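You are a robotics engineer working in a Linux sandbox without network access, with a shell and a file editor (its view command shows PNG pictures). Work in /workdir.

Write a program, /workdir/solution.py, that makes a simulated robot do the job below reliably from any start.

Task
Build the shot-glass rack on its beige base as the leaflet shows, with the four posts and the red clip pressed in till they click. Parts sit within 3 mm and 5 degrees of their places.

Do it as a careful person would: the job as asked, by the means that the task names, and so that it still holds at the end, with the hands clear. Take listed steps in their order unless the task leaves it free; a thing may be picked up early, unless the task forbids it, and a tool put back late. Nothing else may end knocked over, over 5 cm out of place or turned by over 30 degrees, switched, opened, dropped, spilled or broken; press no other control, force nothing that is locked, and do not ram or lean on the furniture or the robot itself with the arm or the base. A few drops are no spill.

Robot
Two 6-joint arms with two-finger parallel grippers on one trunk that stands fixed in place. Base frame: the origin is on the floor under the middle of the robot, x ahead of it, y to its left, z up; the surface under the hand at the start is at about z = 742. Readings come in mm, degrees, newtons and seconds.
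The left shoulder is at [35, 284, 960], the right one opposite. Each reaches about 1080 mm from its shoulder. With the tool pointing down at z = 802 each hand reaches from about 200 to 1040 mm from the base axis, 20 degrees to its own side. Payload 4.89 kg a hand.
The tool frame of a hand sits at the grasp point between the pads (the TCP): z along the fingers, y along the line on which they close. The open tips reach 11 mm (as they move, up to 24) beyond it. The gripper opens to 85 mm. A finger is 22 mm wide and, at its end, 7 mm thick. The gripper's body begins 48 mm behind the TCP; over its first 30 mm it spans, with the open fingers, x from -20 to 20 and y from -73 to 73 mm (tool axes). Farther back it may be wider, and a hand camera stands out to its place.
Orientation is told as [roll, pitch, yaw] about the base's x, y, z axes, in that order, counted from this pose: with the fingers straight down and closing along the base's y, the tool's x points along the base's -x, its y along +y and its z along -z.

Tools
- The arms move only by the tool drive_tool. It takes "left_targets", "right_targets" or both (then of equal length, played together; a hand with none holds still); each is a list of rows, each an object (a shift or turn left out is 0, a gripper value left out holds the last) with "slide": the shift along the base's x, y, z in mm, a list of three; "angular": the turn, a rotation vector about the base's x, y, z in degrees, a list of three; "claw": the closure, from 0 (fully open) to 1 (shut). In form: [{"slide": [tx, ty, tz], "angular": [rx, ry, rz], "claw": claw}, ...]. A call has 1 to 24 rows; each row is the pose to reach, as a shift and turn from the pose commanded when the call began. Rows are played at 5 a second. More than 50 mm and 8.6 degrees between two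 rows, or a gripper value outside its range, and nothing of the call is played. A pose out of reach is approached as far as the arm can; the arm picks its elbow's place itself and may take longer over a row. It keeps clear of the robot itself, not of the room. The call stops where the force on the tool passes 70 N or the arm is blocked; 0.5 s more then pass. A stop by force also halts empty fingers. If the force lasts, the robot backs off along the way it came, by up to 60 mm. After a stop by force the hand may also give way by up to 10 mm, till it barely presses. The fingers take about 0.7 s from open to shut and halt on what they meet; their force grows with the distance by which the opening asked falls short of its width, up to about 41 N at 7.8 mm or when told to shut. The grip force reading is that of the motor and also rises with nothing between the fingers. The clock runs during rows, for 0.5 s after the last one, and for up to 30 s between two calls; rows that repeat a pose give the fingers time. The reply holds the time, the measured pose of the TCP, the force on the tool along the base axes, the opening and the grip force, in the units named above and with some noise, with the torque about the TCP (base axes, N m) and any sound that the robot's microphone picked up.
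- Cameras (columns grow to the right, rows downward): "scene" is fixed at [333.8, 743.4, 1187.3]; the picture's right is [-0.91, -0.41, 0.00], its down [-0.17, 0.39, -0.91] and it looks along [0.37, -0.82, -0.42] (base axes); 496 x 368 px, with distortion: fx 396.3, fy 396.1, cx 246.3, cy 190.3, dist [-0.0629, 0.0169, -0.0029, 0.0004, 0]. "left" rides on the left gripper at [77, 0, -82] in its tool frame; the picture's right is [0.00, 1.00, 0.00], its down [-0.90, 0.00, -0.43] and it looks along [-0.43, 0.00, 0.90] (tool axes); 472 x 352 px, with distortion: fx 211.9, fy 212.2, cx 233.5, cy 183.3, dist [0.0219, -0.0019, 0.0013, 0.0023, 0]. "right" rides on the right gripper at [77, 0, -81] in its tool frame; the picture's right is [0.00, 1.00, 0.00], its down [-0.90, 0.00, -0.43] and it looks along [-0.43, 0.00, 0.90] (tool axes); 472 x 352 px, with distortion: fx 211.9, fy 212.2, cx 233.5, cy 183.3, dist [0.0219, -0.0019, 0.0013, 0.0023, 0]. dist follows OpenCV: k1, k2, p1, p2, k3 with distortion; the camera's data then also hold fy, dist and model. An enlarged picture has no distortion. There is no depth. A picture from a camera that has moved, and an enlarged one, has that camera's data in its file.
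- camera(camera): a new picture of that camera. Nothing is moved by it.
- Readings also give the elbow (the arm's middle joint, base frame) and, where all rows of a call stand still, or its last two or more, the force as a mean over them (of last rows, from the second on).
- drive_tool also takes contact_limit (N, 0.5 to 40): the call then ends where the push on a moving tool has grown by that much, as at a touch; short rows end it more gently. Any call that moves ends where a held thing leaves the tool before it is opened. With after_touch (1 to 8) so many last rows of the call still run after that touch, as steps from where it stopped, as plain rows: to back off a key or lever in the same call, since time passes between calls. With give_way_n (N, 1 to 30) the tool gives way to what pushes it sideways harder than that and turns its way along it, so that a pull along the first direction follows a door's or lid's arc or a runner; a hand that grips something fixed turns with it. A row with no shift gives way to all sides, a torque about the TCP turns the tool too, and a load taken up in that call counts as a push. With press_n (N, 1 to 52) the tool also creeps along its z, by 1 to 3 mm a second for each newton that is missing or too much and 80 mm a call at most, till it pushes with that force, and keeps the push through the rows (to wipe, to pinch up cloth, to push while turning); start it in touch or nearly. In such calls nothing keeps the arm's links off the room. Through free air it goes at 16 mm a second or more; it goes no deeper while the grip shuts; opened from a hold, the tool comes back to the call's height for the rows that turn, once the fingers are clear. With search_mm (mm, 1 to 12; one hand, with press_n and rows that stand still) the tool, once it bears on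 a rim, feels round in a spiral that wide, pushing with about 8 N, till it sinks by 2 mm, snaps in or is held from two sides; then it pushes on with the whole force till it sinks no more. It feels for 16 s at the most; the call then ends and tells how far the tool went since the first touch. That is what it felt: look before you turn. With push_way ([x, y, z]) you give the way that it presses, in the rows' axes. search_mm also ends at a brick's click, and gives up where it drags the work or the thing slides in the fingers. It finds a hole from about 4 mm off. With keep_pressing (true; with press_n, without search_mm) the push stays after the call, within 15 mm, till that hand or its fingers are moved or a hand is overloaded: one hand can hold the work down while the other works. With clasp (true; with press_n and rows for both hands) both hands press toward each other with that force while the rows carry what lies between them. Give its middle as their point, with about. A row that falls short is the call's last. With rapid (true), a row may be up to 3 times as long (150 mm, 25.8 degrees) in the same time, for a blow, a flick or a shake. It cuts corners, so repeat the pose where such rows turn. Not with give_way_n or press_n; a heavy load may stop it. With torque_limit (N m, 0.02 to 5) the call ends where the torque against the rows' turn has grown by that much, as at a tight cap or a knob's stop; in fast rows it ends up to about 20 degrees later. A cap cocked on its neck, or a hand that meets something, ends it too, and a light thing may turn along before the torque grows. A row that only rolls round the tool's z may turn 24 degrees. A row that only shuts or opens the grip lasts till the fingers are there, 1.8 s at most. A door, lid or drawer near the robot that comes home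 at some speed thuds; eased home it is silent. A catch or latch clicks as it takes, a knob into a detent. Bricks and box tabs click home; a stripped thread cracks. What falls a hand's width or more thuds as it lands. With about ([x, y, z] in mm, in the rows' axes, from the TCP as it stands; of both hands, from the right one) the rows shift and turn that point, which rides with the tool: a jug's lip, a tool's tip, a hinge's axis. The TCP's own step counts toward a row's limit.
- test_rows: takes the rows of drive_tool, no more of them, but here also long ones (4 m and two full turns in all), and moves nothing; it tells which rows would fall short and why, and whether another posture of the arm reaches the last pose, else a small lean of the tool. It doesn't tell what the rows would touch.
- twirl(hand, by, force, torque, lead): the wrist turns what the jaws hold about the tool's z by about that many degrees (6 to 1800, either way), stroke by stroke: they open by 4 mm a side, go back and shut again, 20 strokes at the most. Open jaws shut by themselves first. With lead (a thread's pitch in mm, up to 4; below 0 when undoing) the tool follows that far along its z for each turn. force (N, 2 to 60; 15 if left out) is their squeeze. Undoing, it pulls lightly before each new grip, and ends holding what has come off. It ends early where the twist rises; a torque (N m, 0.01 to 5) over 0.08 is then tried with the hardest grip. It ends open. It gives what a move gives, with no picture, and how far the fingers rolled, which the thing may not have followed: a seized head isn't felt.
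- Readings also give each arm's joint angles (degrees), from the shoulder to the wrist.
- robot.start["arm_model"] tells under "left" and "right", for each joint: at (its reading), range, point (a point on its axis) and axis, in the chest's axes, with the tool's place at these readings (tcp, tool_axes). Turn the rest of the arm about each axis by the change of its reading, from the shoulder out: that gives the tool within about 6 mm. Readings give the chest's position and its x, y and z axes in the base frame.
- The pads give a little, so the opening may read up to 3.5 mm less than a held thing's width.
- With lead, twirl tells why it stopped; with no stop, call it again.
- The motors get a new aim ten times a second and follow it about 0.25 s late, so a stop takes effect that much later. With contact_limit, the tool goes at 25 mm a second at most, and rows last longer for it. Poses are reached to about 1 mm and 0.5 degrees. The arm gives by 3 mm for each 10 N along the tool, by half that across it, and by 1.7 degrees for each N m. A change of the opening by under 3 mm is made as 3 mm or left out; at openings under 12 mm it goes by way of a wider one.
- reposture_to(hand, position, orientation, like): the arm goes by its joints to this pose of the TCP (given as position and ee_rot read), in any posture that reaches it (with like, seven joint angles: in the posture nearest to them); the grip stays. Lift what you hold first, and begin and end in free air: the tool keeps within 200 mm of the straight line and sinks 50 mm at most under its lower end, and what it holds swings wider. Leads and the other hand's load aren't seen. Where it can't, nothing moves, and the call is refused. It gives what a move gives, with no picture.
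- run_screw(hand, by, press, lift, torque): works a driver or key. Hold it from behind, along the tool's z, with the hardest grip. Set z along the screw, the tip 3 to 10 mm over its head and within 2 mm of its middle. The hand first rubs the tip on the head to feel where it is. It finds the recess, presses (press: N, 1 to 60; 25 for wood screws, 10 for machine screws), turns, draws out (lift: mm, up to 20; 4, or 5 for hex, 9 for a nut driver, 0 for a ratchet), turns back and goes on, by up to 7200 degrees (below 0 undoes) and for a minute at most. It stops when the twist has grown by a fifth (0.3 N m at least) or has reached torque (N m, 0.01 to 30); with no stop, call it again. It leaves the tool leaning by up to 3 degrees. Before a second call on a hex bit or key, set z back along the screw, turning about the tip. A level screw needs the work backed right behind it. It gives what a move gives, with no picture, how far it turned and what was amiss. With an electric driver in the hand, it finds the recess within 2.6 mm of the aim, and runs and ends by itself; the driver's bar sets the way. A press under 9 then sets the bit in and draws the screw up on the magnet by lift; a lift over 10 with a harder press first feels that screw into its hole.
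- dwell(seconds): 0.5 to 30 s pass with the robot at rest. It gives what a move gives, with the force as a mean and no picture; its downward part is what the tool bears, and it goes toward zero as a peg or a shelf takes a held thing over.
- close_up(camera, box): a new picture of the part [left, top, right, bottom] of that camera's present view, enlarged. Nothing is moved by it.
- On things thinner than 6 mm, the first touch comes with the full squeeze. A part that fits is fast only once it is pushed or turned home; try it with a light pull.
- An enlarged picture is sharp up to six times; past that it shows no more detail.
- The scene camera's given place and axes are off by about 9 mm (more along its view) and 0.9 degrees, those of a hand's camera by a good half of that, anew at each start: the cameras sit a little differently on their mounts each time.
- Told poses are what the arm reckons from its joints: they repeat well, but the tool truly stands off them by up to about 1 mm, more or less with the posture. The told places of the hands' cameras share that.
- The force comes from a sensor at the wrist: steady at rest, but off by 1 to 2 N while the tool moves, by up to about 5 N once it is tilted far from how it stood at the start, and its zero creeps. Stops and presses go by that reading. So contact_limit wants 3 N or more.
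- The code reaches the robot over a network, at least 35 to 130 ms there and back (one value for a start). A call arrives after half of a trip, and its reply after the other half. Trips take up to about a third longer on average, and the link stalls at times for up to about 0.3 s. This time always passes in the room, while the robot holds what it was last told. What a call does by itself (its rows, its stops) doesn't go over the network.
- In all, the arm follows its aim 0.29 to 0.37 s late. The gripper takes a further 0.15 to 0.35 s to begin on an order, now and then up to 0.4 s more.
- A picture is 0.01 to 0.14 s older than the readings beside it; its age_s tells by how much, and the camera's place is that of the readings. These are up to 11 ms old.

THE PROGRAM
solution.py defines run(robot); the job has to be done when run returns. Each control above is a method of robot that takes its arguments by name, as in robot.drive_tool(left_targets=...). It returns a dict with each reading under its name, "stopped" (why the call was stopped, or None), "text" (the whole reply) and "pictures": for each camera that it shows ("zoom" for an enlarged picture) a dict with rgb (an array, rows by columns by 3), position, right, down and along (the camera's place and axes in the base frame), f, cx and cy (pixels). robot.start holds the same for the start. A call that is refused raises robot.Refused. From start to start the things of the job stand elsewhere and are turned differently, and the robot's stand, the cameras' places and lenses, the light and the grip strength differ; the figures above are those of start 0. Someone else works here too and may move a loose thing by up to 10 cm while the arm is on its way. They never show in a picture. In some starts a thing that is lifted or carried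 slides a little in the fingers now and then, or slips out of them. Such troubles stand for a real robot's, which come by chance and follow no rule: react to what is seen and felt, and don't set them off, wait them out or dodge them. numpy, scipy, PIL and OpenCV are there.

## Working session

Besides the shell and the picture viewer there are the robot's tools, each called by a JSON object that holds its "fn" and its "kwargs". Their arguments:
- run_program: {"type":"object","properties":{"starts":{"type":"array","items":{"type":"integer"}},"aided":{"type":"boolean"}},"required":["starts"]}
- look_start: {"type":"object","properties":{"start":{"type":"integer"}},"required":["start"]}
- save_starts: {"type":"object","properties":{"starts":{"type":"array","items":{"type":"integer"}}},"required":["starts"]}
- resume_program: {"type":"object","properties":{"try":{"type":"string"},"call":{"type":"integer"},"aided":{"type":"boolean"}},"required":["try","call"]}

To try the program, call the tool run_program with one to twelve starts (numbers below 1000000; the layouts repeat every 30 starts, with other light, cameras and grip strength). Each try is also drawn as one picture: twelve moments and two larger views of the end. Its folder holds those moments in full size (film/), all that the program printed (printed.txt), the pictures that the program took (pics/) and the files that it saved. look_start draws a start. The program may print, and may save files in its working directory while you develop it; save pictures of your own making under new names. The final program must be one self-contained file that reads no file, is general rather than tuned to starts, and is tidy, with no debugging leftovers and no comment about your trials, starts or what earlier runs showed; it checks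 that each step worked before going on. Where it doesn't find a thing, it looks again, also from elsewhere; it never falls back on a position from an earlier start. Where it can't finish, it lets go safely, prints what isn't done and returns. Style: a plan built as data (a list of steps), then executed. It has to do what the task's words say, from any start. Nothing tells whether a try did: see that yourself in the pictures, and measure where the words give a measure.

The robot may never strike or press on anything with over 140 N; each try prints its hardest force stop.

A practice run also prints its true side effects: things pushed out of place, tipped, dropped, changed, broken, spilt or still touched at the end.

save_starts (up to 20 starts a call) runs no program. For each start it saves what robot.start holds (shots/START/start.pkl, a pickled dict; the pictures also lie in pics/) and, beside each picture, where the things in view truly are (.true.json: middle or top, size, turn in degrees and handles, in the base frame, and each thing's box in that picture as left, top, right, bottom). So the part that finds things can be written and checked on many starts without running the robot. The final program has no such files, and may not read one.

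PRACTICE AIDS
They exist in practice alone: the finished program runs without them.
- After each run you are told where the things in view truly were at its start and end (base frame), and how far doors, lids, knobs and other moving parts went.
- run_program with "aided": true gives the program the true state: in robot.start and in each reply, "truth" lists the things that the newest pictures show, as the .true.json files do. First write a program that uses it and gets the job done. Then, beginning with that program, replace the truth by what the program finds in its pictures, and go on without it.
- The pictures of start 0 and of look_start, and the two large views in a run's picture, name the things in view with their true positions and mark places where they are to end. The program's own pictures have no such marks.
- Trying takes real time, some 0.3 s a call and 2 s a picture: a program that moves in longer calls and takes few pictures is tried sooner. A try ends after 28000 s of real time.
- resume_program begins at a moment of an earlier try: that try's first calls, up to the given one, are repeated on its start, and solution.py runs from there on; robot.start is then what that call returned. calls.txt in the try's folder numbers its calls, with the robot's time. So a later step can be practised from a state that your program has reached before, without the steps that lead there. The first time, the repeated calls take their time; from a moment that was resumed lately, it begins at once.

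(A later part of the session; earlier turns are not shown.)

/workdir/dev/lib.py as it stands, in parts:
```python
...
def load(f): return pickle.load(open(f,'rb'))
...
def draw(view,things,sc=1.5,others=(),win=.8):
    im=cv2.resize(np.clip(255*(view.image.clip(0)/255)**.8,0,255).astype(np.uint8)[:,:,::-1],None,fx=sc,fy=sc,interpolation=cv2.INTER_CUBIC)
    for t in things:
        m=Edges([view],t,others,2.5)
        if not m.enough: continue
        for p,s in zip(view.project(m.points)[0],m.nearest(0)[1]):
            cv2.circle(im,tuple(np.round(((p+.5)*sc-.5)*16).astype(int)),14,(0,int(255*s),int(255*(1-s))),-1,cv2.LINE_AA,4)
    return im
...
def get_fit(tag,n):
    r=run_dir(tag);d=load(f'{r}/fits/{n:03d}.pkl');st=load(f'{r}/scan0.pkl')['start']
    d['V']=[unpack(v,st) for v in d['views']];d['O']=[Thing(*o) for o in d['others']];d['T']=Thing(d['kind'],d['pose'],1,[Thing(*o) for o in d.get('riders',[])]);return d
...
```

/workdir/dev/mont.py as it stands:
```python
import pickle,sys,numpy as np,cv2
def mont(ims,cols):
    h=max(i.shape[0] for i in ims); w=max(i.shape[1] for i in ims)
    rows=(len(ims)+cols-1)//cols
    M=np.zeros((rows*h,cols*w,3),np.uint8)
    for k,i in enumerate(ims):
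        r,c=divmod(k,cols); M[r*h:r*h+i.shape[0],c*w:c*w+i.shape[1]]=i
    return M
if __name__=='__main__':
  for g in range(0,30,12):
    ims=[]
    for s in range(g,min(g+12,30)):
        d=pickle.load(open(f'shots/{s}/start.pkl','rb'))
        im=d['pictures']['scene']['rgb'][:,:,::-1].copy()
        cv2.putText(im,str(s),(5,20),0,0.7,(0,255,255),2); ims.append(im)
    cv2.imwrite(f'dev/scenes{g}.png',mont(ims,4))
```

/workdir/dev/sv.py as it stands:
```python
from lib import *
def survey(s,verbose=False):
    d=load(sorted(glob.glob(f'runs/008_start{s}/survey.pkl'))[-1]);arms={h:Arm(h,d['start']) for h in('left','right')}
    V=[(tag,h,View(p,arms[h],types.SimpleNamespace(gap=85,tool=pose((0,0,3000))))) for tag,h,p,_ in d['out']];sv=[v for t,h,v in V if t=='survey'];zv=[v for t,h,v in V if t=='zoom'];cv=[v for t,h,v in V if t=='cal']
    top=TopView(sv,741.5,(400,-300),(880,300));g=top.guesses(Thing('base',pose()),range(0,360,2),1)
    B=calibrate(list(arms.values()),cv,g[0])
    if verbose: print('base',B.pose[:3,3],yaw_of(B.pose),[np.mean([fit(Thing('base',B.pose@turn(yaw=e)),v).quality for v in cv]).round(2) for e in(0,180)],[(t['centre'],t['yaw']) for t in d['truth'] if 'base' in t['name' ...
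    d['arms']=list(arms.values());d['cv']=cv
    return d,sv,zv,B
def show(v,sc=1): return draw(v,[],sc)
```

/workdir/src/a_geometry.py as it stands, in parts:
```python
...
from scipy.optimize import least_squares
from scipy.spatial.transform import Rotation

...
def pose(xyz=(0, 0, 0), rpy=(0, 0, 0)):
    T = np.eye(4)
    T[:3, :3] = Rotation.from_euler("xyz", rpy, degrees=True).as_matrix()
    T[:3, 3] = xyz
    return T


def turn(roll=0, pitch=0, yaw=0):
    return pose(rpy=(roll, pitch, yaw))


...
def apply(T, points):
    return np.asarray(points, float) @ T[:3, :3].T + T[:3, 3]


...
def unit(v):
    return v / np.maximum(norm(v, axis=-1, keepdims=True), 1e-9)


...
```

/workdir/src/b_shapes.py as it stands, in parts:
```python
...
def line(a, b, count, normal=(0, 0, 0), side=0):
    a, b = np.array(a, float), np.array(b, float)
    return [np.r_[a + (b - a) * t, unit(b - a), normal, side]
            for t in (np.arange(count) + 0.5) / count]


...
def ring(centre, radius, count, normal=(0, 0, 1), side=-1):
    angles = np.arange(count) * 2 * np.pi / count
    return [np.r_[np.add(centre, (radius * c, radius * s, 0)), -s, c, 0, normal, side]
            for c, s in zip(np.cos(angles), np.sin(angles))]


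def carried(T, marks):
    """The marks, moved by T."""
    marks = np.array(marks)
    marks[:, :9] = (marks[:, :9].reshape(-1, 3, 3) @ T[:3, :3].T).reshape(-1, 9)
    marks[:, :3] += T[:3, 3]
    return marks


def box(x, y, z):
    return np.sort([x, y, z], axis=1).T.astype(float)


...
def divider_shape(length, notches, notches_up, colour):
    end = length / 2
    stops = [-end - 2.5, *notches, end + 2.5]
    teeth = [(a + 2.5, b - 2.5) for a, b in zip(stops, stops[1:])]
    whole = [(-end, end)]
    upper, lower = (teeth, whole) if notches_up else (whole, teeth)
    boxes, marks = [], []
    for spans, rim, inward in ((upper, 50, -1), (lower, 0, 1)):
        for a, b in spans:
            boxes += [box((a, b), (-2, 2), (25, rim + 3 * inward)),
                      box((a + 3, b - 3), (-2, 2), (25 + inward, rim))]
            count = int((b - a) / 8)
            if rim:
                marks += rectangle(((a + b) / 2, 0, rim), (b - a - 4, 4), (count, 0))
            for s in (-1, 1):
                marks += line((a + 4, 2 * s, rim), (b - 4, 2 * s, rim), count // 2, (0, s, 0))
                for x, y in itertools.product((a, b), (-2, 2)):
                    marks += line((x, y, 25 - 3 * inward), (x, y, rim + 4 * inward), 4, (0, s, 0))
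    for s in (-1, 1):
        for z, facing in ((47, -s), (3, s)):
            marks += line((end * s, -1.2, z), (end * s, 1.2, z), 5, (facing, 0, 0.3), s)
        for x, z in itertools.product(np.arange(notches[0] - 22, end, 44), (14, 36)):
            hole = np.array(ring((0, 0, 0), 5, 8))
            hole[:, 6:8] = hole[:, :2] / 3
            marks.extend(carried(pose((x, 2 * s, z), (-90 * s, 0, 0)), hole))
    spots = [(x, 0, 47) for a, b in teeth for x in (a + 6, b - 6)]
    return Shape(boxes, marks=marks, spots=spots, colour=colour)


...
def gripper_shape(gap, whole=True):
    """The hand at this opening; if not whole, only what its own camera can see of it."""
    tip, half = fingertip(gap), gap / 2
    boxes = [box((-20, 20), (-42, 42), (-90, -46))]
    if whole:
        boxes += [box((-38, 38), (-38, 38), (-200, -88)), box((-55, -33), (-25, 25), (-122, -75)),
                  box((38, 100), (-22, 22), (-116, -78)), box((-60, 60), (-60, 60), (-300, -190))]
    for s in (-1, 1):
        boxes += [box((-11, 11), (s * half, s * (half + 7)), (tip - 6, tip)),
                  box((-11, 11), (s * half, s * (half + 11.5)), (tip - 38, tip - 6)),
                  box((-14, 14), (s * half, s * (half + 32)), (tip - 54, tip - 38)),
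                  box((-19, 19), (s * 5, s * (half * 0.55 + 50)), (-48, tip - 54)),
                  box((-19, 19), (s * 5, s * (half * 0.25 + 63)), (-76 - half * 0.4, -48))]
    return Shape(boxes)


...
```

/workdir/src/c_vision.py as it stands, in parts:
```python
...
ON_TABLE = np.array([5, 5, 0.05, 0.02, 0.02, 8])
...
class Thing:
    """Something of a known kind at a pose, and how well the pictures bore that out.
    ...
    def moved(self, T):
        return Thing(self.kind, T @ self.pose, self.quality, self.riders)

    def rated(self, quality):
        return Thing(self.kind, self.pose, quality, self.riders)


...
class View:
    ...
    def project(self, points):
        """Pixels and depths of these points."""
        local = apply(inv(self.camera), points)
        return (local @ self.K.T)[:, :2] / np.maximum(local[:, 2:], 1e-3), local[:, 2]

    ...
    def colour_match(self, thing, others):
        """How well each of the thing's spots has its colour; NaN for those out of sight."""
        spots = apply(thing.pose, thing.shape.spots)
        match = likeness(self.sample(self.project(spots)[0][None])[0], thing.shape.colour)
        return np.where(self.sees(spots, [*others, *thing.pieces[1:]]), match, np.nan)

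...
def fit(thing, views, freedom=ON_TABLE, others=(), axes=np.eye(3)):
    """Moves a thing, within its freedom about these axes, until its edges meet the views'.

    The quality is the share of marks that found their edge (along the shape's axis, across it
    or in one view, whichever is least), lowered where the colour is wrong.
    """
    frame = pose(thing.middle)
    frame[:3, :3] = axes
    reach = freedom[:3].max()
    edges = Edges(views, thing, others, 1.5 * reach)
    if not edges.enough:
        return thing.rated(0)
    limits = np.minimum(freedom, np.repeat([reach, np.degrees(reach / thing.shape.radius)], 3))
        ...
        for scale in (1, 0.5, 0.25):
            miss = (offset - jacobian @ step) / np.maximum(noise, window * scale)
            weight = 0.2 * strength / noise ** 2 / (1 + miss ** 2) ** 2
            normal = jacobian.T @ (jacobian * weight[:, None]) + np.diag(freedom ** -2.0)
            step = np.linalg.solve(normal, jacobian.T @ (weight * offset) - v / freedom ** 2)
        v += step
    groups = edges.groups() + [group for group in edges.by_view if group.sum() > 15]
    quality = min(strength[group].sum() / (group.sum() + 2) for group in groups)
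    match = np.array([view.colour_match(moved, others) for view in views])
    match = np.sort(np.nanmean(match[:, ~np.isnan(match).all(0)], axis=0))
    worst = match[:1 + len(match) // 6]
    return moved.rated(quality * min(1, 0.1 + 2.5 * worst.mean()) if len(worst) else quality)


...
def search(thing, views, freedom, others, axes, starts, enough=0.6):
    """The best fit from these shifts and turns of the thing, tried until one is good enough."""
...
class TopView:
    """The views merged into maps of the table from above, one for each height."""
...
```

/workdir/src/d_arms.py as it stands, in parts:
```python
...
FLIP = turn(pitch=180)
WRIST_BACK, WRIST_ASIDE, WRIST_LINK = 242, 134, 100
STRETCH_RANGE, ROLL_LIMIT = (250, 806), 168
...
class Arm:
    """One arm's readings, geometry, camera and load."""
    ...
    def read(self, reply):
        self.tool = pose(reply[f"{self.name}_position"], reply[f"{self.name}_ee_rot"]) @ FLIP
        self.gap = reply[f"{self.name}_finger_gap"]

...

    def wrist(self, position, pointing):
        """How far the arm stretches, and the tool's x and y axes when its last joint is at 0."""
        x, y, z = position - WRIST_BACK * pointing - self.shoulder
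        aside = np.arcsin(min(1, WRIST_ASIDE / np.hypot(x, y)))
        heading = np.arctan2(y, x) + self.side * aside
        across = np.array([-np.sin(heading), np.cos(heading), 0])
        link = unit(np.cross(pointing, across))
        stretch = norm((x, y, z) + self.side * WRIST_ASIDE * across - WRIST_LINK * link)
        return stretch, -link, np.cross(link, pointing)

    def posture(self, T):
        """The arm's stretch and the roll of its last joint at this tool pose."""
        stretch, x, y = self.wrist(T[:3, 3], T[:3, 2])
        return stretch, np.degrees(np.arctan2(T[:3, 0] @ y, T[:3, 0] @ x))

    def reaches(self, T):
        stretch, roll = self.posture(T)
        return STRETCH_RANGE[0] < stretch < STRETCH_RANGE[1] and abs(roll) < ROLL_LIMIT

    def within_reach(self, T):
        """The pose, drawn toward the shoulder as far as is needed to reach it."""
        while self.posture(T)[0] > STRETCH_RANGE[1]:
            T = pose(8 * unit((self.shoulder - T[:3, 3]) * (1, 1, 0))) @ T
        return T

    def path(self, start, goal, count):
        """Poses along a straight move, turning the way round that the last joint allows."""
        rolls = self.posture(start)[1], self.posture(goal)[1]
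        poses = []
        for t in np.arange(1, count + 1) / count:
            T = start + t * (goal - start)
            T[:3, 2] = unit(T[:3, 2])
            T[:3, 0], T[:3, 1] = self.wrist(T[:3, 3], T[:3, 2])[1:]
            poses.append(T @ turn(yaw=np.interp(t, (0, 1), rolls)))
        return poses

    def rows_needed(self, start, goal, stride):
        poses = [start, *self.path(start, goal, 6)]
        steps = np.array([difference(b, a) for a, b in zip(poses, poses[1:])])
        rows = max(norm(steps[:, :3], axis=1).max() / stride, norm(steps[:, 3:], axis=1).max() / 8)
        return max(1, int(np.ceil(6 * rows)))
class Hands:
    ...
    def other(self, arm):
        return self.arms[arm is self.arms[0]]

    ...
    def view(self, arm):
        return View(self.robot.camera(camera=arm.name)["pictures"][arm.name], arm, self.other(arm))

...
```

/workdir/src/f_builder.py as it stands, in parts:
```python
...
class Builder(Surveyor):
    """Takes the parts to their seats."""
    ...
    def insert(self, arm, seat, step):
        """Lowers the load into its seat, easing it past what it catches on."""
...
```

View /workdir/runs/012_start19/film.png

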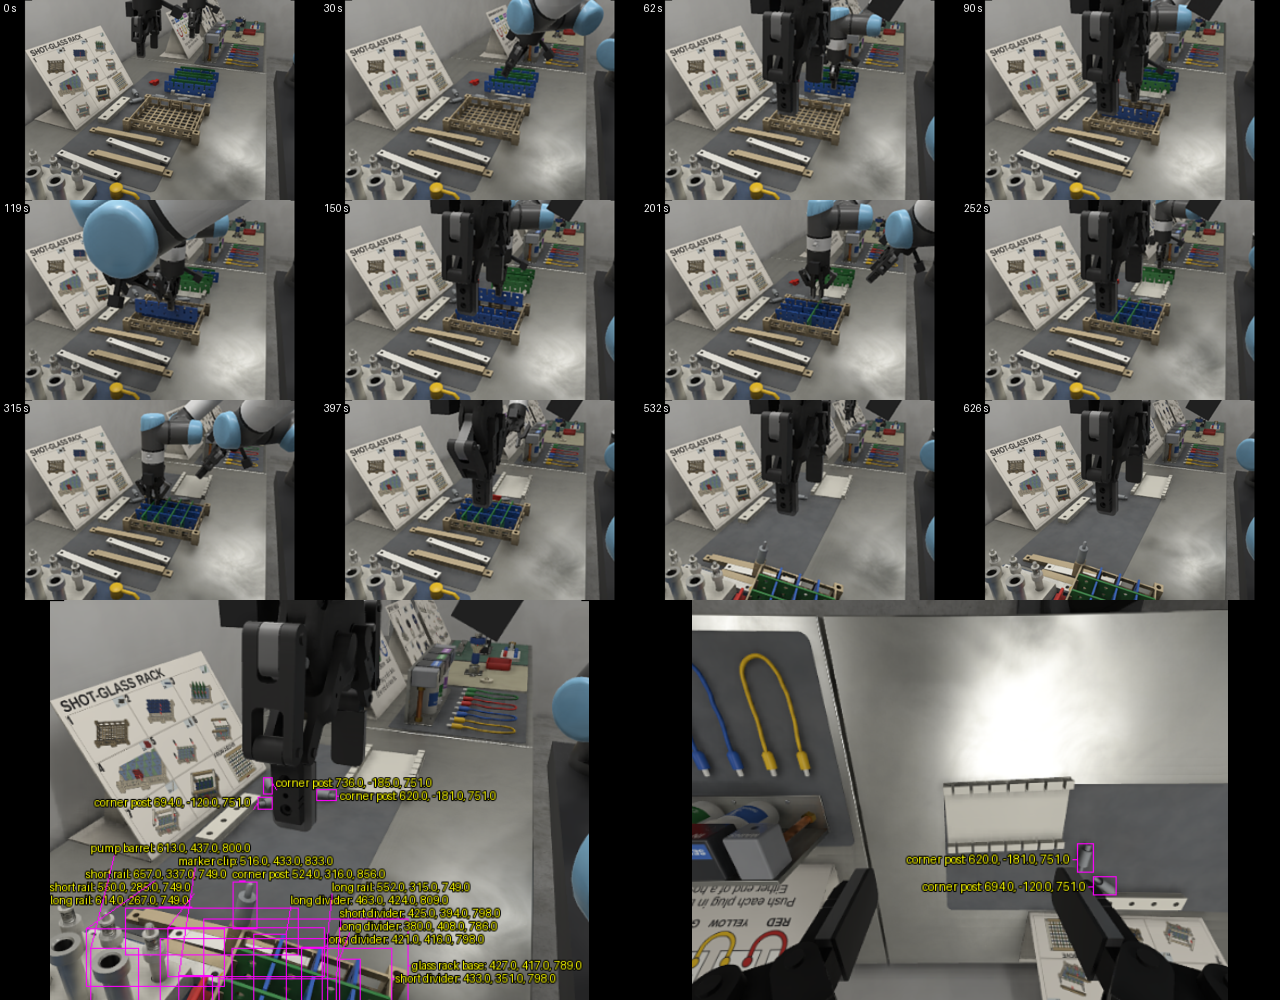

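```bash
cd /workdir && grep -c "would meet" runs/01[012]_start*/log.txt | grep -v ":0"; grep -h "out of reach" runs/01[012]_start*/log.txt | grep -v "would meet" | cut -c1-220 | head -5; python3 - <<'E'
exec(open('dev/lib.py').read())
s=load('shots/0/start.pkl')
m=s['arm_model']['left']
for k,v in (m.items() if isinstance(m,dict) else enumerate(m)): print(k,v)
print([k for k in s if k not in('pictures',)])
E
awk '$1>=420 && $1<=470' runs/012_start14/log.txt | grep -v "rack_views" | cut -c1-170 | head -24
```

```text
runs/012_start14/log.txt:50
runs/012_start16/log.txt:67
runs/012_start17/log.txt:62
runs/012_start19/log.txt:8
at [10.4, 17.61, 0.0, 91.57, 109.24, 90.04, 10.33]
range [[-170.0, 170.0], [-95.0, 112.0], [0.0, 0.0], [2.0, 164.0], [-66.0, 273.0], [-170.0, 170.0], [-175.0, 175.0]]
point [[60.0, 420.0, 0.0], [35.1, 284.3, 0.0], [35.1, 284.3, 0.0], [185.2, 389.9, 405.1], [549.4, 323.1, 276.2], [526.5, 198.2, 276.2], [624.9, 180.2, 176.3]]
axis [[0.0, 0.0, -1.0], [0.1805, 0.9836, 0.0], [0.0, 0.0, 0.0], [0.1805, 0.9836, 0.0], [-0.1805, -0.9836, 0.0], [0.9836, -0.1805, 0.0009], [-0.001, -0.0005, 1.0]]
slides [False, False, False, False, False, False, False]
tcp [625.1, 180.2, 34.3]
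tool_axes [[-1.0, 0.0012, -0.001], [0.0012, 1.0, 0.0005], [0.001, 0.0005, -1.0]]
['stopped', 'text', 't', 'left_position', 'left_ee_rot', 'left_force', 'left_ft_torque', 'left_finger_gap', 'left_grasp_force', 'left_joint angles', 'left_elbow', 'right_position', 'right_ee_rot', 'right_force', 'right_ft_torque', 'right_finger_gap', 'right_grasp_force', 'right_joint angles', 'right_elbow', 'chest position', 'chest axes', 'arm_model']
  431 #242   fit064 pick post q 0.71 [-0.2 -0.3 -0.  -0.   0.   0. ]
  436 #244     L {'contact_limit': 5}  gap 31.90 F [-0.1, 0.2, 0.3] z 804.00 
  438 #245     L {} 1.00 gap 19.90 F [0.0, 0.0, 0.3] z 804.00 
  440 #246 place  post
  450 #250     R {}  gap 46.80 F [-0.2, -0.7, -0.4] z 1003.40 right hand out of reach, approached as far as the arm can: row 15 (row 15: the arm would meet the other arm;
  451 #251     R {}  gap 46.80 F [-0.1, -1.1, -0.7] z 1003.20 right hand out of reach, approached as far as the arm can: row 1 (row 1: the arm would meet the other arm; s
  451 #253   fit067 measure_load post q 0.75 [ 0.7  0.3  0.2  0.1 -0.2  0. ]
  453 #254     L {}  gap 19.90 F [-0.5, 0.0, 0.5] z 848.00 left hand out of reach, approached as far as the arm can: row 1 (row 1: the arm would meet the other arm; short
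  454 #255     L {'contact_limit': 6}  gap 19.90 F [-0.4, 0.2, 0.3] z 848.10 left hand out of reach, approached as far as the arm can: row 1 (row 1: the arm would meet th
  454 #255 left [ -0.    0.9 -20.2  -0.1   0.2  -0.2]
  456 #256     L {'press_n': 5}  gap 19.90 F [-0.2, 0.1, 0.0] z 847.10 left hand out of reach, approached as far as the arm can: row 1 (row 1: the arm would meet the robo
  456 #256 swayed [  0.1   0.9 -19.2  -0.1   0.2  -0.2]
  457 #259   fit070 measure_load post q 0.72 [-0.6  0.  -0.3 -0.   0.1 -0. ]
  460 #260     L {}  gap 19.90 F [-0.1, -0.2, 0.4] z 849.10 left hand out of reach, approached as far as the arm can: row 1 (row 1: the arm would meet the other arm; shor
  461 #261     L {'contact_limit': 6}  gap 19.90 F [-0.5, -0.2, 0.5] z 847.90 left hand out of reach, approached as far as the arm can: row 2 (row 2: the arm would meet t
  461 #261 left [  0.3  -0.4 -20.3   0.   -0.2   0.3]
  462 #262     L {'press_n': 5}  gap 19.90 F [-0.5, -0.2, 0.5] z 847.90 left hand out of reach, approached as far as the arm can: row 1 (row 1: the arm would meet the rob
  462 #262 swayed [  0.3  -0.4 -20.3   0.   -0.2   0.3]
  464 #265   fit073 measure_load post q 0.72 [-0.1  0.   0.1  0.1 -0.1  0. ]
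  466 #266     L {}  gap 19.90 F [-0.7, 0.2, -0.3] z 847.60 left hand out of reach, approached as far as the arm can: row 1 (row 1: the arm would meet the other arm; shor
  467 #267     L {'contact_limit': 6}  gap 19.90 F [-0.5, 0.1, -0.2] z 847.60 left hand out of reach, approached as far as the arm can: row 1 (row 1: the arm would meet t
  467 #267 left [  0.2  -0.2 -19.9  -0.1   0.2  -0.1]
  468 #268     L {'press_n': 5}  gap 19.90 F [-0.6, 0.1, -0.1] z 847.60 left hand out of reach, approached as far as the arm can: row 1 (row 1: the arm would meet the rob
  468 #268 swayed [  0.2  -0.2 -19.9  -0.1   0.2  -0.1]
```

```bash
cd /workdir && python3 - <<'E'
p='src/d_arms.py';s=open(p).read()
a=s.index("    def wrist(self");b=s.index("    def reaches")
s=s[:a]+'''    def wrist(self, position, pointing):
        """The wrist's three joints, from the tool inward, and the level axis of the innermost."""
        outer = position - WRIST_BACK * pointing
        x, y, _ = outer - self.shoulder
        heading = np.arctan2(y, x) + self.side * np.arcsin(min(1, WRIST_ASIDE / np.hypot(x, y)))
        across = np.array([-np.sin(heading), np.cos(heading), 0])
        middle = outer - WRIST_LINK * unit(np.cross(pointing, across))
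        return outer, middle, middle + self.side * WRIST_ASIDE * across, self.side * across

    def unrolled(self, position, pointing):
        """The tool's pose with its last joint at 0."""
        outer, middle, *_ = self.wrist(position, pointing)
        T, x = pose(position), unit(middle - outer)
        T[:3, :3] = np.c_[x, np.cross(pointing, x), pointing]
        return T

    def posture(self, T):
        """The arm's stretch and the roll of its last joint at this tool pose."""
        inner = self.wrist(T[:3, 3], T[:3, 2])[2]
        x, y, _ = T[:3, 0] @ self.unrolled(T[:3, 3], T[:3, 2])[:3, :3]
        return norm(inner - self.shoulder), np.degrees(np.arctan2(y, x))

    def balls(self, T):
        """Centres and radii of balls that make up the arm and the hand, were the tool at T."""
        outer, middle, inner, outward = self.wrist(T[:3, 3], T[:3, 2])
        stretch, way = norm(inner - self.shoulder), unit(inner - self.shoulder)
        along = min(UPPER_ARM, (stretch ** 2 + UPPER_ARM ** 2 - FOREARM ** 2) / (2 * stretch))
        up = self.side * np.cross(way, outward)
        elbow = self.shoulder + along * way + np.sqrt(UPPER_ARM ** 2 - along ** 2) * up
        joints = [apply(T, (0, 0, -100)), outer, middle, inner, elbow,
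                  elbow - 138 * outward, self.shoulder - 138 * outward]
        links = [np.c_[np.linspace(a, b + 20 * unit(b - a), 12), np.full(12, radius)]
                 for a, b, radius in zip(joints, joints[1:], (42, 42, 42, 45, 60, 58))]
        skin = apply(T, gripper_shape(round(self.gap)).skin[::6])
        return np.vstack([*links, np.c_[skin, np.zeros(len(skin))]])

    def distance(self, T, other, other_T):
        """The gap between this arm and the other, with their tools at these poses."""
        a, b = self.balls(T), other.balls(other_T)
        return (cdist(a[:, :3], b[:, :3]) - a[:, 3:] - b[:, 3]).min()

'''+s[b:]
s=s.replace('''            T[:3, 2] = unit(T[:3, 2])
            T[:3, 0], T[:3, 1] = self.wrist(T[:3, 3], T[:3, 2])[1:]
            poses.append(T @ turn(yaw=np.interp(t, (0, 1), rolls)))''','''            poses.append(self.unrolled(T[:3, 3], unit(T[:3, 2])) @ turn(yaw=np.interp(t, (0, 1), rolls)))''')
s=s.replace("WRIST_BACK, WRIST_ASIDE, WRIST_LINK = 242, 134, 100","UPPER_ARM, FOREARM, WRIST_ASIDE, WRIST_LINK, WRIST_BACK = 425, 392, 134, 100, 242")
open(p,'w').write(s)
p='src/a_geometry.py';s=open(p).read()
s=s.replace("from scipy.spatial.transform","from scipy.spatial.distance import cdist\nfrom scipy.spatial.transform")
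open(p,'w').write(s)
p='src/b_shapes.py';s=open(p).read()
s=s.replace("box((38, 100), (-22, 22), (-116, -78)), box((-60, 60), (-60, 60), (-300, -190))]","box((38, 100), (-22, 22), (-116, -78)), box((-42, 42), (-42, 42), (-290, -190))]")
open(p,'w').write(s)
E
cat > dev/t14.py <<'E'
exec(open('/workdir/dev/lib.py').read())
import re
s=load('/workdir/shots/0/start.pkl');A={n:Arm(n,s) for n in('left','right')}
for n in A: print(A[n].posture(A[n].tool),A[n].balls(A[n].tool)[47],s[n+'_elbow'],s[n+'_joint angles'][-1])
out=[]
for r in sorted(glob.glob('/workdir/runs/01[12]_start*')):
    L=open(r+'/log.txt').read().split('\n')
    for i,l in enumerate(L):
        m=re.search(r'fit(\d+) (measure_load|seated_part) (.*) q',l)
        if not m or 'rack_views' not in L[i-1]: continue
        d=load(r+'/fits/%s.pkl'%m[1]);a,b=[A[v['hand']] for v in d['views']]
        a.gap,Ta=d['views'][1]['other'];b.gap,Tb=d['views'][0]['other']
        out.append((a.distance(Ta,b,Tb),r[-11:],m[1],m[3],'MEET' if 'would meet' in L[i-3] else ''))
out.sort()
print([round(o[0]) for o in out if o[4]]);print([(round(o[0]),o[1][-7:],o[2]) for o in out if not o[4]][:20]);print(np.percentile([o[0] for o in out],[10,25,50]))
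E
python3 dev/t14.py
```

```text
(np.float64(569.8522660175694), np.float64(-10.285079100922543)) [ 167.73  400.26 1371.82   45.  ] [185.1, 390.1, 1364.9] 10.3
(np.float64(588.0893015068374), np.float64(-9.526011012710168)) [ 146.89 -434.58 1375.64   45.  ] [167.0, -431.0, 1371.0] -9.5
[-8, -7, -7, -6, -6, -6, -4, -4, -4, -3, -3, -3, -3, -2, -2, -1, -1, 3, 3, 4, 5, 7]
[(-8, 'start17', '161'), (-7, 'start17', '140'), (-7, 'start17', '134'), (-6, 'start17', '170'), (-6, 'start17', '164'), (-6, 'start17', '131'), (-6, 'start17', '143'), (-4, 'start16', '074'), (-4, 'start16', '119'), (-4, 'start17', '149'), (-4, 'start16', '110'), (-4, 'start16', '113'), (-3, 'start17', '155'), (-3, 'start16', '086'), (-3, 'start16', '095'), (-3, 'start16', '092'), (-3, 'start16', '077'), (-3, 'start16', '083'), (-3, 'start16', '125'), (-2, 'start16', '101')]
[-0.46 56.32 90.04]
```

```bash
cd /workdir && awk '$1>=245 && $1<=297' runs/012_start12/log.txt | cut -c1-140 | grep -v "pick\|gap 20\|1.00 gap"; grep -B2 "rack is not where" runs/012_start1[67]/log.txt | grep fit | cut -c1-140; awk '$1>=630 && $1<=646' runs/012_start18/log.txt | cut -c1-170; grep -A4 "pick post" runs/012_start18/log.txt | grep -E "contact|1.00 gap|fit" | cut -c1-130 | sed -n 10,24p
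```

```text
  246 #148     R {'contact_limit': 6}  gap 4.10 F [-0.5, -0.8, 4.0] z 803.50 stopped in row 16 (right hand): touch
  246 #148 left [-0.4 -0.2 -0.3  0.   0.   0. ]
  250 #152   fit039 rack_views base q 0.73 [ 0.3  0.1  0.   0.   0.  -0. ]
  250 #152   fit040 rack_views base q 0.85 [-0.4  0.7 -0.9  0.2 -0.   0. ]
  250 #152   fit041 seated_part short divider q 0.65 [ 0.3  0.1  0.1  0.   0.  -0.1]
  250 #152 seated 0.65 0.40 [-0.3  0.1 -0.1 -0.   0.   0.1]
  272 #162 place  short divider
  281 #168   fit043 rack_views base q 0.73 [-0.6 -0.2 -0.   0.  -0.  -0. ]
  281 #168   fit044 rack_views base q 0.72 [ 0.2  1.  -1.3  0.2 -0.   0.1]
  281 #168   fit045 measure_load short divider q 0.62 [18.9 -0.9  6.7 -0.2  0.7  0.2]
  285 #171   fit046 rack_views base q 0.72 [ 0.4  0.  -0.   0.   0.   0. ]
  285 #171   fit047 rack_views base q 0.75 [-0.4  0.9 -1.2  0.1 -0.   0. ]
  285 #171   fit048 measure_load short divider q 0.69 [-0.4 -0.2  0.2 -0.1  0.1 -0. ]
  291 #173     R {'contact_limit': 6}  gap 4.10 F [-0.3, -0.4, 1.5] z 822.40 stopped in row 14 (right hand): touch
  291 #173 left [ -0.2  -0.2 -12.4   0.3   0.2  -0.1]
  296 #174     R {'press_n': 5}  gap 4.10 F [-0.8, 0.9, 4.1] z 822.40 
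  296 #174 swayed [ -1.1  -0.2 -12.4   0.1   0.3   0. ]
runs/012_start16/log.txt-  155 #97   fit016 rack_views base q 0.78 [ 0.4  0.  -0.   0.   0.  -0. ]
runs/012_start16/log.txt-  155 #97   fit017 rack_views base q 0.11 [ 0.2  0.9  0.3  0.   0.  -0. ]
runs/012_start16/log.txt-  219 #127   fit018 rack_views base q 0.79 [-0.2 -0.1 -0.   0.   0.   0.1]
runs/012_start16/log.txt-  219 #127   fit019 rack_views base q 0.09 [ 0.3  0.5  0.1  0.1  0.  -0. ]
runs/012_start17/log.txt-  357 #208   fit047 rack_views base q 0.77 [ 0.2  0.5  0.  -0.   0.  -0. ]
runs/012_start17/log.txt-  357 #208   fit048 rack_views base q 0.15 [-0.6 -0.2  0.   0.2 -0.   0.1]
  640 #357   fit094 pick post q 0.71 [ 0.1 -0.5  0.  -0.   0.  -0. ]
  645 #359     L {'contact_limit': 5}  gap 32.00 F [-0.4, 0.5, 2.4] z 778.40 stopped in row 12 (left hand): touch
  645 #359 TROUBLE the fingers met something on their way to the post
  645 #359 recover
  569 #319     R {'contact_limit': 5}  gap 32.00 F [-0.4, -0.5, 0.9] z 766.60 
  570 #320     R {} 1.00 gap 20.00 F [0.2, -0.5, 1.0] z 766.80 
  585 #328   fit084 measure_load post q 0.82 [-0.6  1.1 -0.4 -0.  -0.1  0.3]
  640 #357   fit094 pick post q 0.71 [ 0.1 -0.5  0.  -0.   0.  -0. ]
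  645 #359     L {'contact_limit': 5}  gap 32.00 F [-0.4, 0.5, 2.4] z 778.40 stopped in row 12 (left hand): touch
  711 #390   fit095 pick post q 0.72 [ 1.4 -0.3  0.  -0.   0.   0.4]
  716 #392     L {'contact_limit': 5}  gap 32.00 F [0.1, 0.0, 2.0] z 778.80 stopped in row 12 (left hand): touch
  781 #423   fit096 pick post q 0.79 [-0.4 -0.4  0.  -0.   0.   0.2]
  786 #425     L {'contact_limit': 5}  gap 31.60 F [-0.6, 0.1, 2.3] z 774.80 stopped in row 13 (left hand): touch
  788 #426     L {} 1.00 gap 16.00 F [-0.8, 1.9, 7.3] z 777.70 
  855 #457   fit097 pick post q 0.80 [-0.4 -0.6  0.  -0.   0.   0.1]
  860 #459     L {'contact_limit': 5}  gap 32.40 F [-0.7, -0.5, 2.3] z 775.30 stopped in row 13 (left hand): touch
  932 #490   fit098 pick post q 0.75 [ 1.  -0.3  0.  -0.   0.   0.4]
  937 #492     L {'contact_limit': 5}  gap 32.00 F [-0.4, -0.3, 1.8] z 775.00 stopped in row 13 (left hand): touch
  939 #493     L {} 1.00 gap 16.80 F [0.0, 0.7, 6.6] z 777.70 
```

```bash
cd /workdir && python3 - <<'E'
import cv2,numpy as np,sys
sys.path.insert(0,'dev')
from mont import mont
ims=[]
for f in ['12/fits/048','16/fits/017','17/fits/048','18/fits/094','18/fits/096']:
    i=cv2.imread('runs/012_start%s.jpg'%f)
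    for k in range(i.shape[1]//708): ims.append(cv2.resize(i[:,708*k:708*k+708],(590,440)))
cv2.imwrite('/tmp/a.png',mont(ims,3))
E
sed -n '/pick short/,/place/p' runs/012_start12/log.txt | tail -6 | cut -c1-140
```

```text
  228 #137 place  short divider
  250 #152 pick short divider 
  262 #158   fit042 pick short divider q 0.58 [-19.3   1.9  -0.    0.    0.   -0.1]
  268 #160     R {'contact_limit': 5}  gap 20.10 F [-0.3, 0.1, 0.1] z 802.10 
  270 #161     R {} 1.00 gap 4.10 F [-0.5, 0.5, 0.3] z 802.10 
  272 #162 place  short divider
```

View /tmp/a.png

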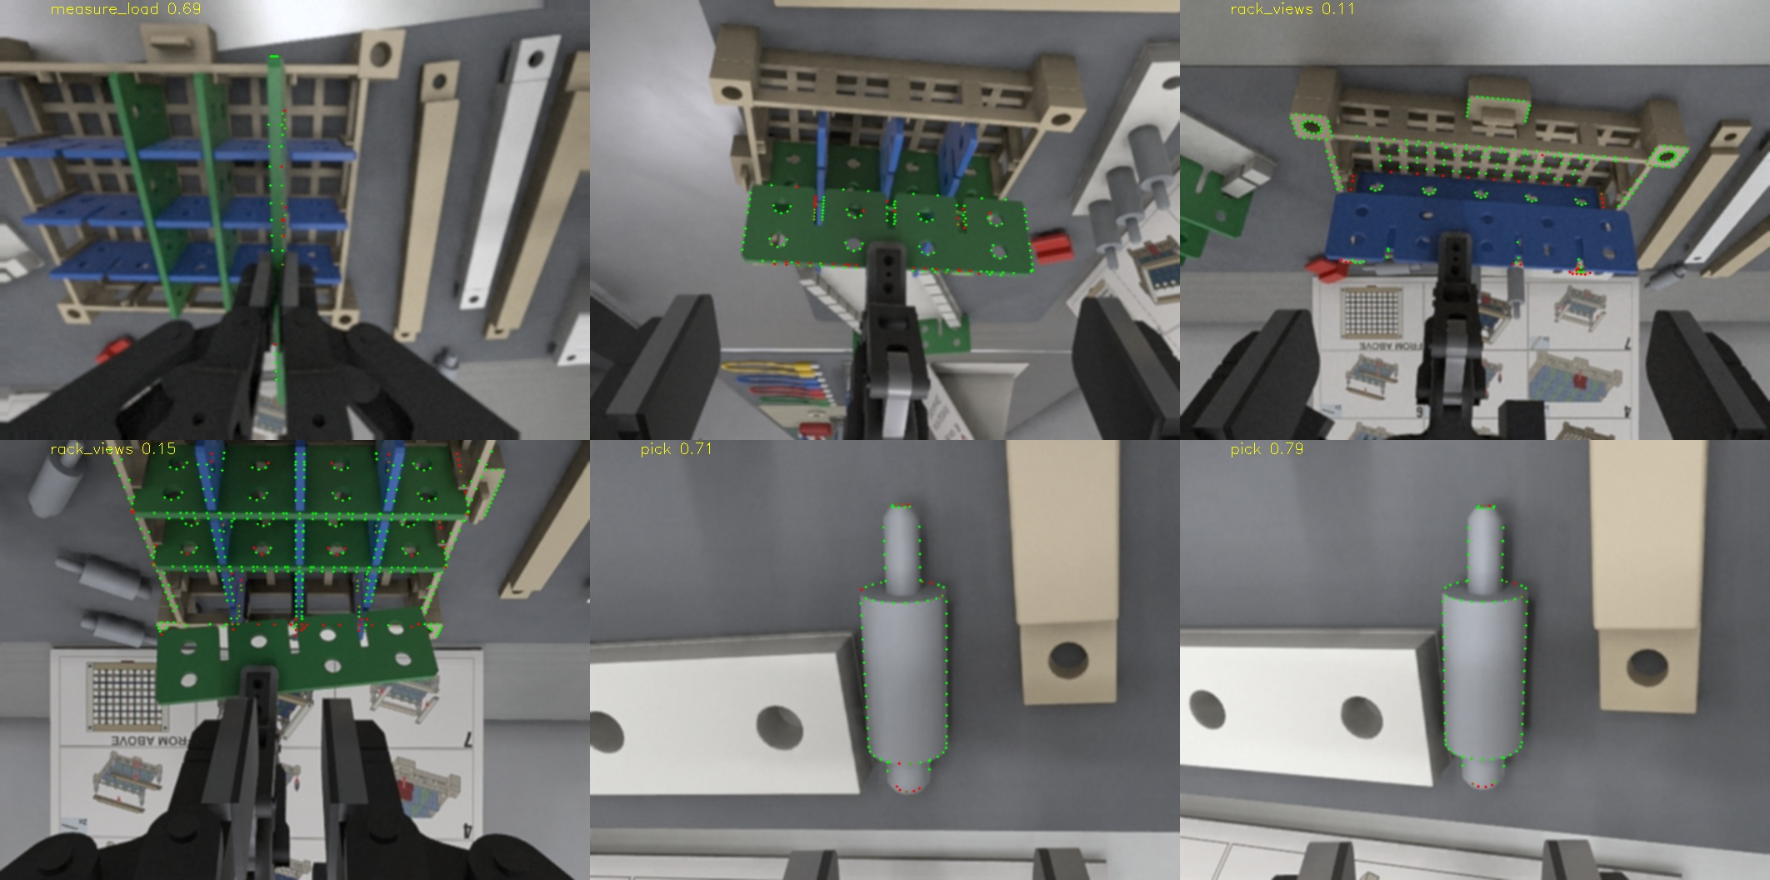

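```bash
cd /workdir && cat dev/t4.py | head -12; /usr/bin/time -v python3 dev/t4.py 3 2>&1 | grep -E "Maximum res|^3"|cut -c1-80; python3 - <<'E'
exec(open('dev/lib.py').read())
import resource
d=get_fit('012_start12',42);T=d['T'];print(resource.getrusage(0).ru_maxrss/1e3)
a=fit(T,d['V'],ON_TABLE,d['O']);b=Thing(d['kind'],d['out']);print(a.quality,a.middle-T.middle)
cv2.imwrite('/tmp/a.png',np.hstack([draw(d['V'][0],[x],1.5,d['O']) for x in (a,b)]))
E
```

```text
from sv import *
from multiprocessing import Pool
def one(s):
    t0=time.time();d,sv,zv,B=survey(s);out=[]
    b=Builder(types.SimpleNamespace(start=d['start'])); b.rack=B; b.table=B.pose[2,3]; b.scan=lambda:sv+zv; b.survey(); known=b.things
    out.append(f'{s} {round(time.time()-t0)}s base {b.rack.quality:.2f} '+'; '.join(k[:7]+' '+' '.join('%.0f'%(100*t.quality) for t in b.loose if t.kind==k) for k in list(KINDS)[1:]))
    pickle.dump([(t.kind,t.pose) for t in known],open(f'dev/known{s}.pkl','wb'))
    for t in d['truth']:
        e=min(norm(x.middle-t['centre']) for x in known)
        if e>3.5 and 'base' not in t['name']: out.append(f"   miss {t['name']} {t['centre']} {e:.1f}")
    return '\n'.join(out)
with Pool(2) as p: print('\n'.join(p.map(one,list(map(int,sys.argv[1:])))))
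105.772
0.521554532258407 [ 1.13 -1.66 -0.  ]
```

View /tmp/a.png

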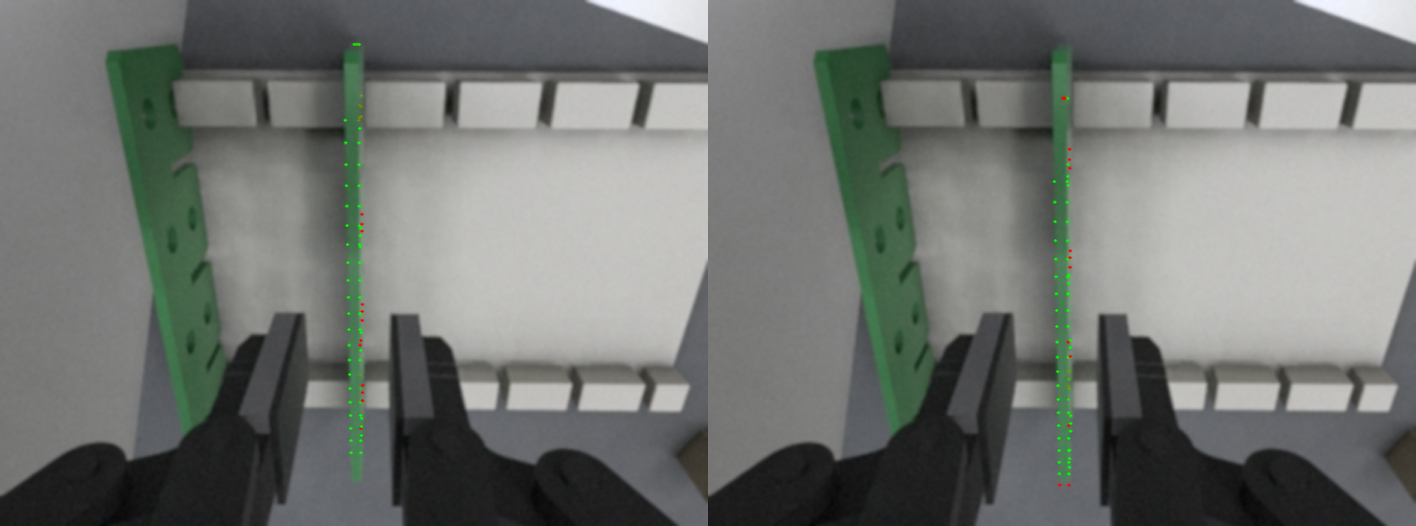

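```bash
cd /workdir && python3 - <<'E'
p='src/b_shapes.py';s=open(p).read()
s=s.replace('''        for z, facing in ((47, -s), (3, s)):
            marks += line((end * s, -1.2, z), (end * s, 1.2, z), 5, (facing, 0, 0.3), s)
        for x, z in itertools.product(np.arange(notches[0] - 22, end, 44), (14, 36)):
            hole = np.array(ring((0, 0, 0), 5, 8))
            hole[:, 6:8] = hole[:, :2] / 3
            marks.extend(carried(pose((x, 2 * s, z), (-90 * s, 0, 0)), hole))
''','''        for x, z, facing in ((end, 47, (-s, 0, 0.3)), (end - 2, 50, (-s, 0, -0.5)), (end, 3, (s, 0, 0.3))):
            marks += line((x * s, -1.2, z), (x * s, 1.2, z), 5, facing, s)
        for x, z in itertools.product(np.arange(notches[0] - 22, end, 44), (14, 36)):
            marks.extend(carried(pose((x, 2 * s, z), (-90 * s, 0, 0)), ring((0, 0, 0), 5, 6)))
''')
open(p,'w').write(s)
p='src/c_vision.py';s=open(p).read()
s=s.replace('''    match = np.array([view.colour_match(moved, others) for view in views])
''','''    if thing.kind == "base":
        return moved.rated(quality)
    match = np.array([view.colour_match(moved, others) for view in views])
''')
s=s.replace("or in one view, whichever is least), lowered where the colour is wrong.","or in one view, whichever is least), lowered where a loose thing's colour is wrong.")
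open(p,'w').write(s)
E
cat > dev/mem.py <<'E'
from sv import *
import resource
d,sv,zv,B=survey(3);print(resource.getrusage(0).ru_maxrss/1e3)
b=Builder(types.SimpleNamespace(start=d['start'])); b.rack=B; b.table=B.pose[2,3]; b.scan=lambda:sv+zv
g=TopView.guesses
def gg(s,r,*a,**k):
    x=g(s,r,*a,**k);print(r.kind,len(s.layers),next(iter(s.layers.values())).dtype,round(resource.getrusage(0).ru_maxrss/1e3),end='; ');return x
TopView.guesses=gg
b.survey()
E
python3 dev/mem.py; echo; python3 dev/t13.py 01[12] pick,measure_load,seated_part divider 10
```

```text
267.02
base 5 float32 380; leaflet 15 float32 465; pump stand 16 float32 465; long divider 17 float32 465; short divider 17 float32 465; divider holder 18 float32 465; long rail 19 float32 465; short rail 19 float32 465; clip 21 float32 495; clip 21 float32 495; clip 21 float32 527; post holder 21 float32 527; post 21 float32 527; 
('pick', 'long divider') 48 median 0.83 8/23 0.00(5.7) 8/21 0.03(2.2) 8/19 0.11(6.4) 8/20 0.20(9.6) 8/22 0.33(4.8) 14/15 0.42(3.7) 17/16 0.42(1.6) 2/1 0.42(1.7) 2/15 0.42(2.4) 2/8 0.42(1.1)
('measure_load', 'long divider') 45 median 0.68 12/11 0.03(1.0) 8/4 0.03(2.3) 17/22 0.33(12.0) 5/11 0.56(1.0) 3/11 0.58(2.2) 3/18 0.59(1.6) 14/18 0.61(3.5) 6/4 0.61(1.1) 8/7 0.61(0.4) 4/18 0.62(0.6)
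('seated_part', 'long divider') 41 median 0.71 12/17 0.57(0.9)~0.45 5/14 0.58(0.6)~0.45 17/8 0.64(0.6)~0.43 4/14 0.65(0.6)~0.41 12/24 0.66(0.5)~0.44 3/21 0.67(0.6)~0.47 16/25 0.67(0.4)~0.46 16/7 0.67(0.7)~0.40 2/14 0.67(0.4)~0.33 14/21 0.67(0.5)~0.46
('pick', 'short divider') 55 median 0.83 3/23 0.00(0.4) 3/25 0.00(0.6) 3/27 0.00(0.5) 12/32 0.30(1.1) 12/25 0.50(1.0) 6/22 0.50(0.4) 6/39 0.50(0.4) 14/22 0.59(1.3) 14/39 0.59(1.5) 4/36 0.62(4.6)
('measure_load', 'short divider') 90 median 0.65 2/53 0.03(7.2) 17/51 0.04(10.5) 16/36 0.16(3.7) 12/45 0.18(9.5) 5/49 0.40(0.6) 5/67 0.40(1.0) 5/39 0.41(1.2) 5/46 0.43(2.8) 5/52 0.43(0.4) 5/85 0.46(0.8)
('seated_part', 'short divider') 45 median 0.62 4/42 0.38(0.5)~0.14 4/49 0.42(0.2)~0.24 4/56 0.47(0.5)~0.15 2/42 0.49(0.4)~0.20 19/35 0.50(0.6)~0.31 4/28 0.50(0.4)~0.31 17/64 0.51(0.5)~0.21 7/42 0.52(0.5)~0.20 17/45 0.56(0.4)~0.21 4/35 0.56(0.3)~0.35
```

```bash
cd /workdir && python3 - <<'E'
p='src/b_shapes.py';s=open(p).read()
s=s.replace('''            marks.extend(carried(pose((x, 2 * s, z), (-90 * s, 0, 0)), ring((0, 0, 0), 5, 6)))
''','''            hole = carried(pose((x, 2 * s, z), (-90 * s, 0, 0)), ring((0, 0, 0), 5, 8))
            marks.extend(hole[hole[:, 2] > z - 1])
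''')
open(p,'w').write(s)
E
python3 - <<'E'
exec(open('dev/lib.py').read())
ims=[]
for a in '011_start2/1 011_start2/15 012_start14/15 012_start12/32 012_start12/25 011_start6/22'.split():
    tag,n=a.split('/');d=get_fit(tag,int(n));t=fit(d['T'],d['V'],ON_TABLE,d['O']);v=d['V'][0]
    im=draw(v,[t],4,d['O']);row=[]
    for e in(-1,1):
        p=(v.project(apply(t.pose,[[e*t.shape.high[0],0,47]]))[0][0]*4).astype(int)
        row.append(cv2.getRectSubPix(im,(200,200),tuple(map(float,p))))
    print(a,t.quality,apply(inv(t.pose),v.eye));ims.append(np.vstack(row))
cv2.imwrite('/tmp/a.png',np.hstack(ims))
E
```

```text
011_start2/1 0.4166666666666667 [ 94.04   3.75 205.71]
011_start2/15 0.4166666666666667 [101.1   -0.14 203.61]
012_start14/15 0.4166666666666667 [101.65  -1.82 206.62]
012_start12/32 0.3017567992210388 [ 94.69  -6.16 204.67]
012_start12/25 0.5 [ 93.07  -7.24 204.48]
011_start6/22 0.5 [ 97.84   3.04 204.99]
```

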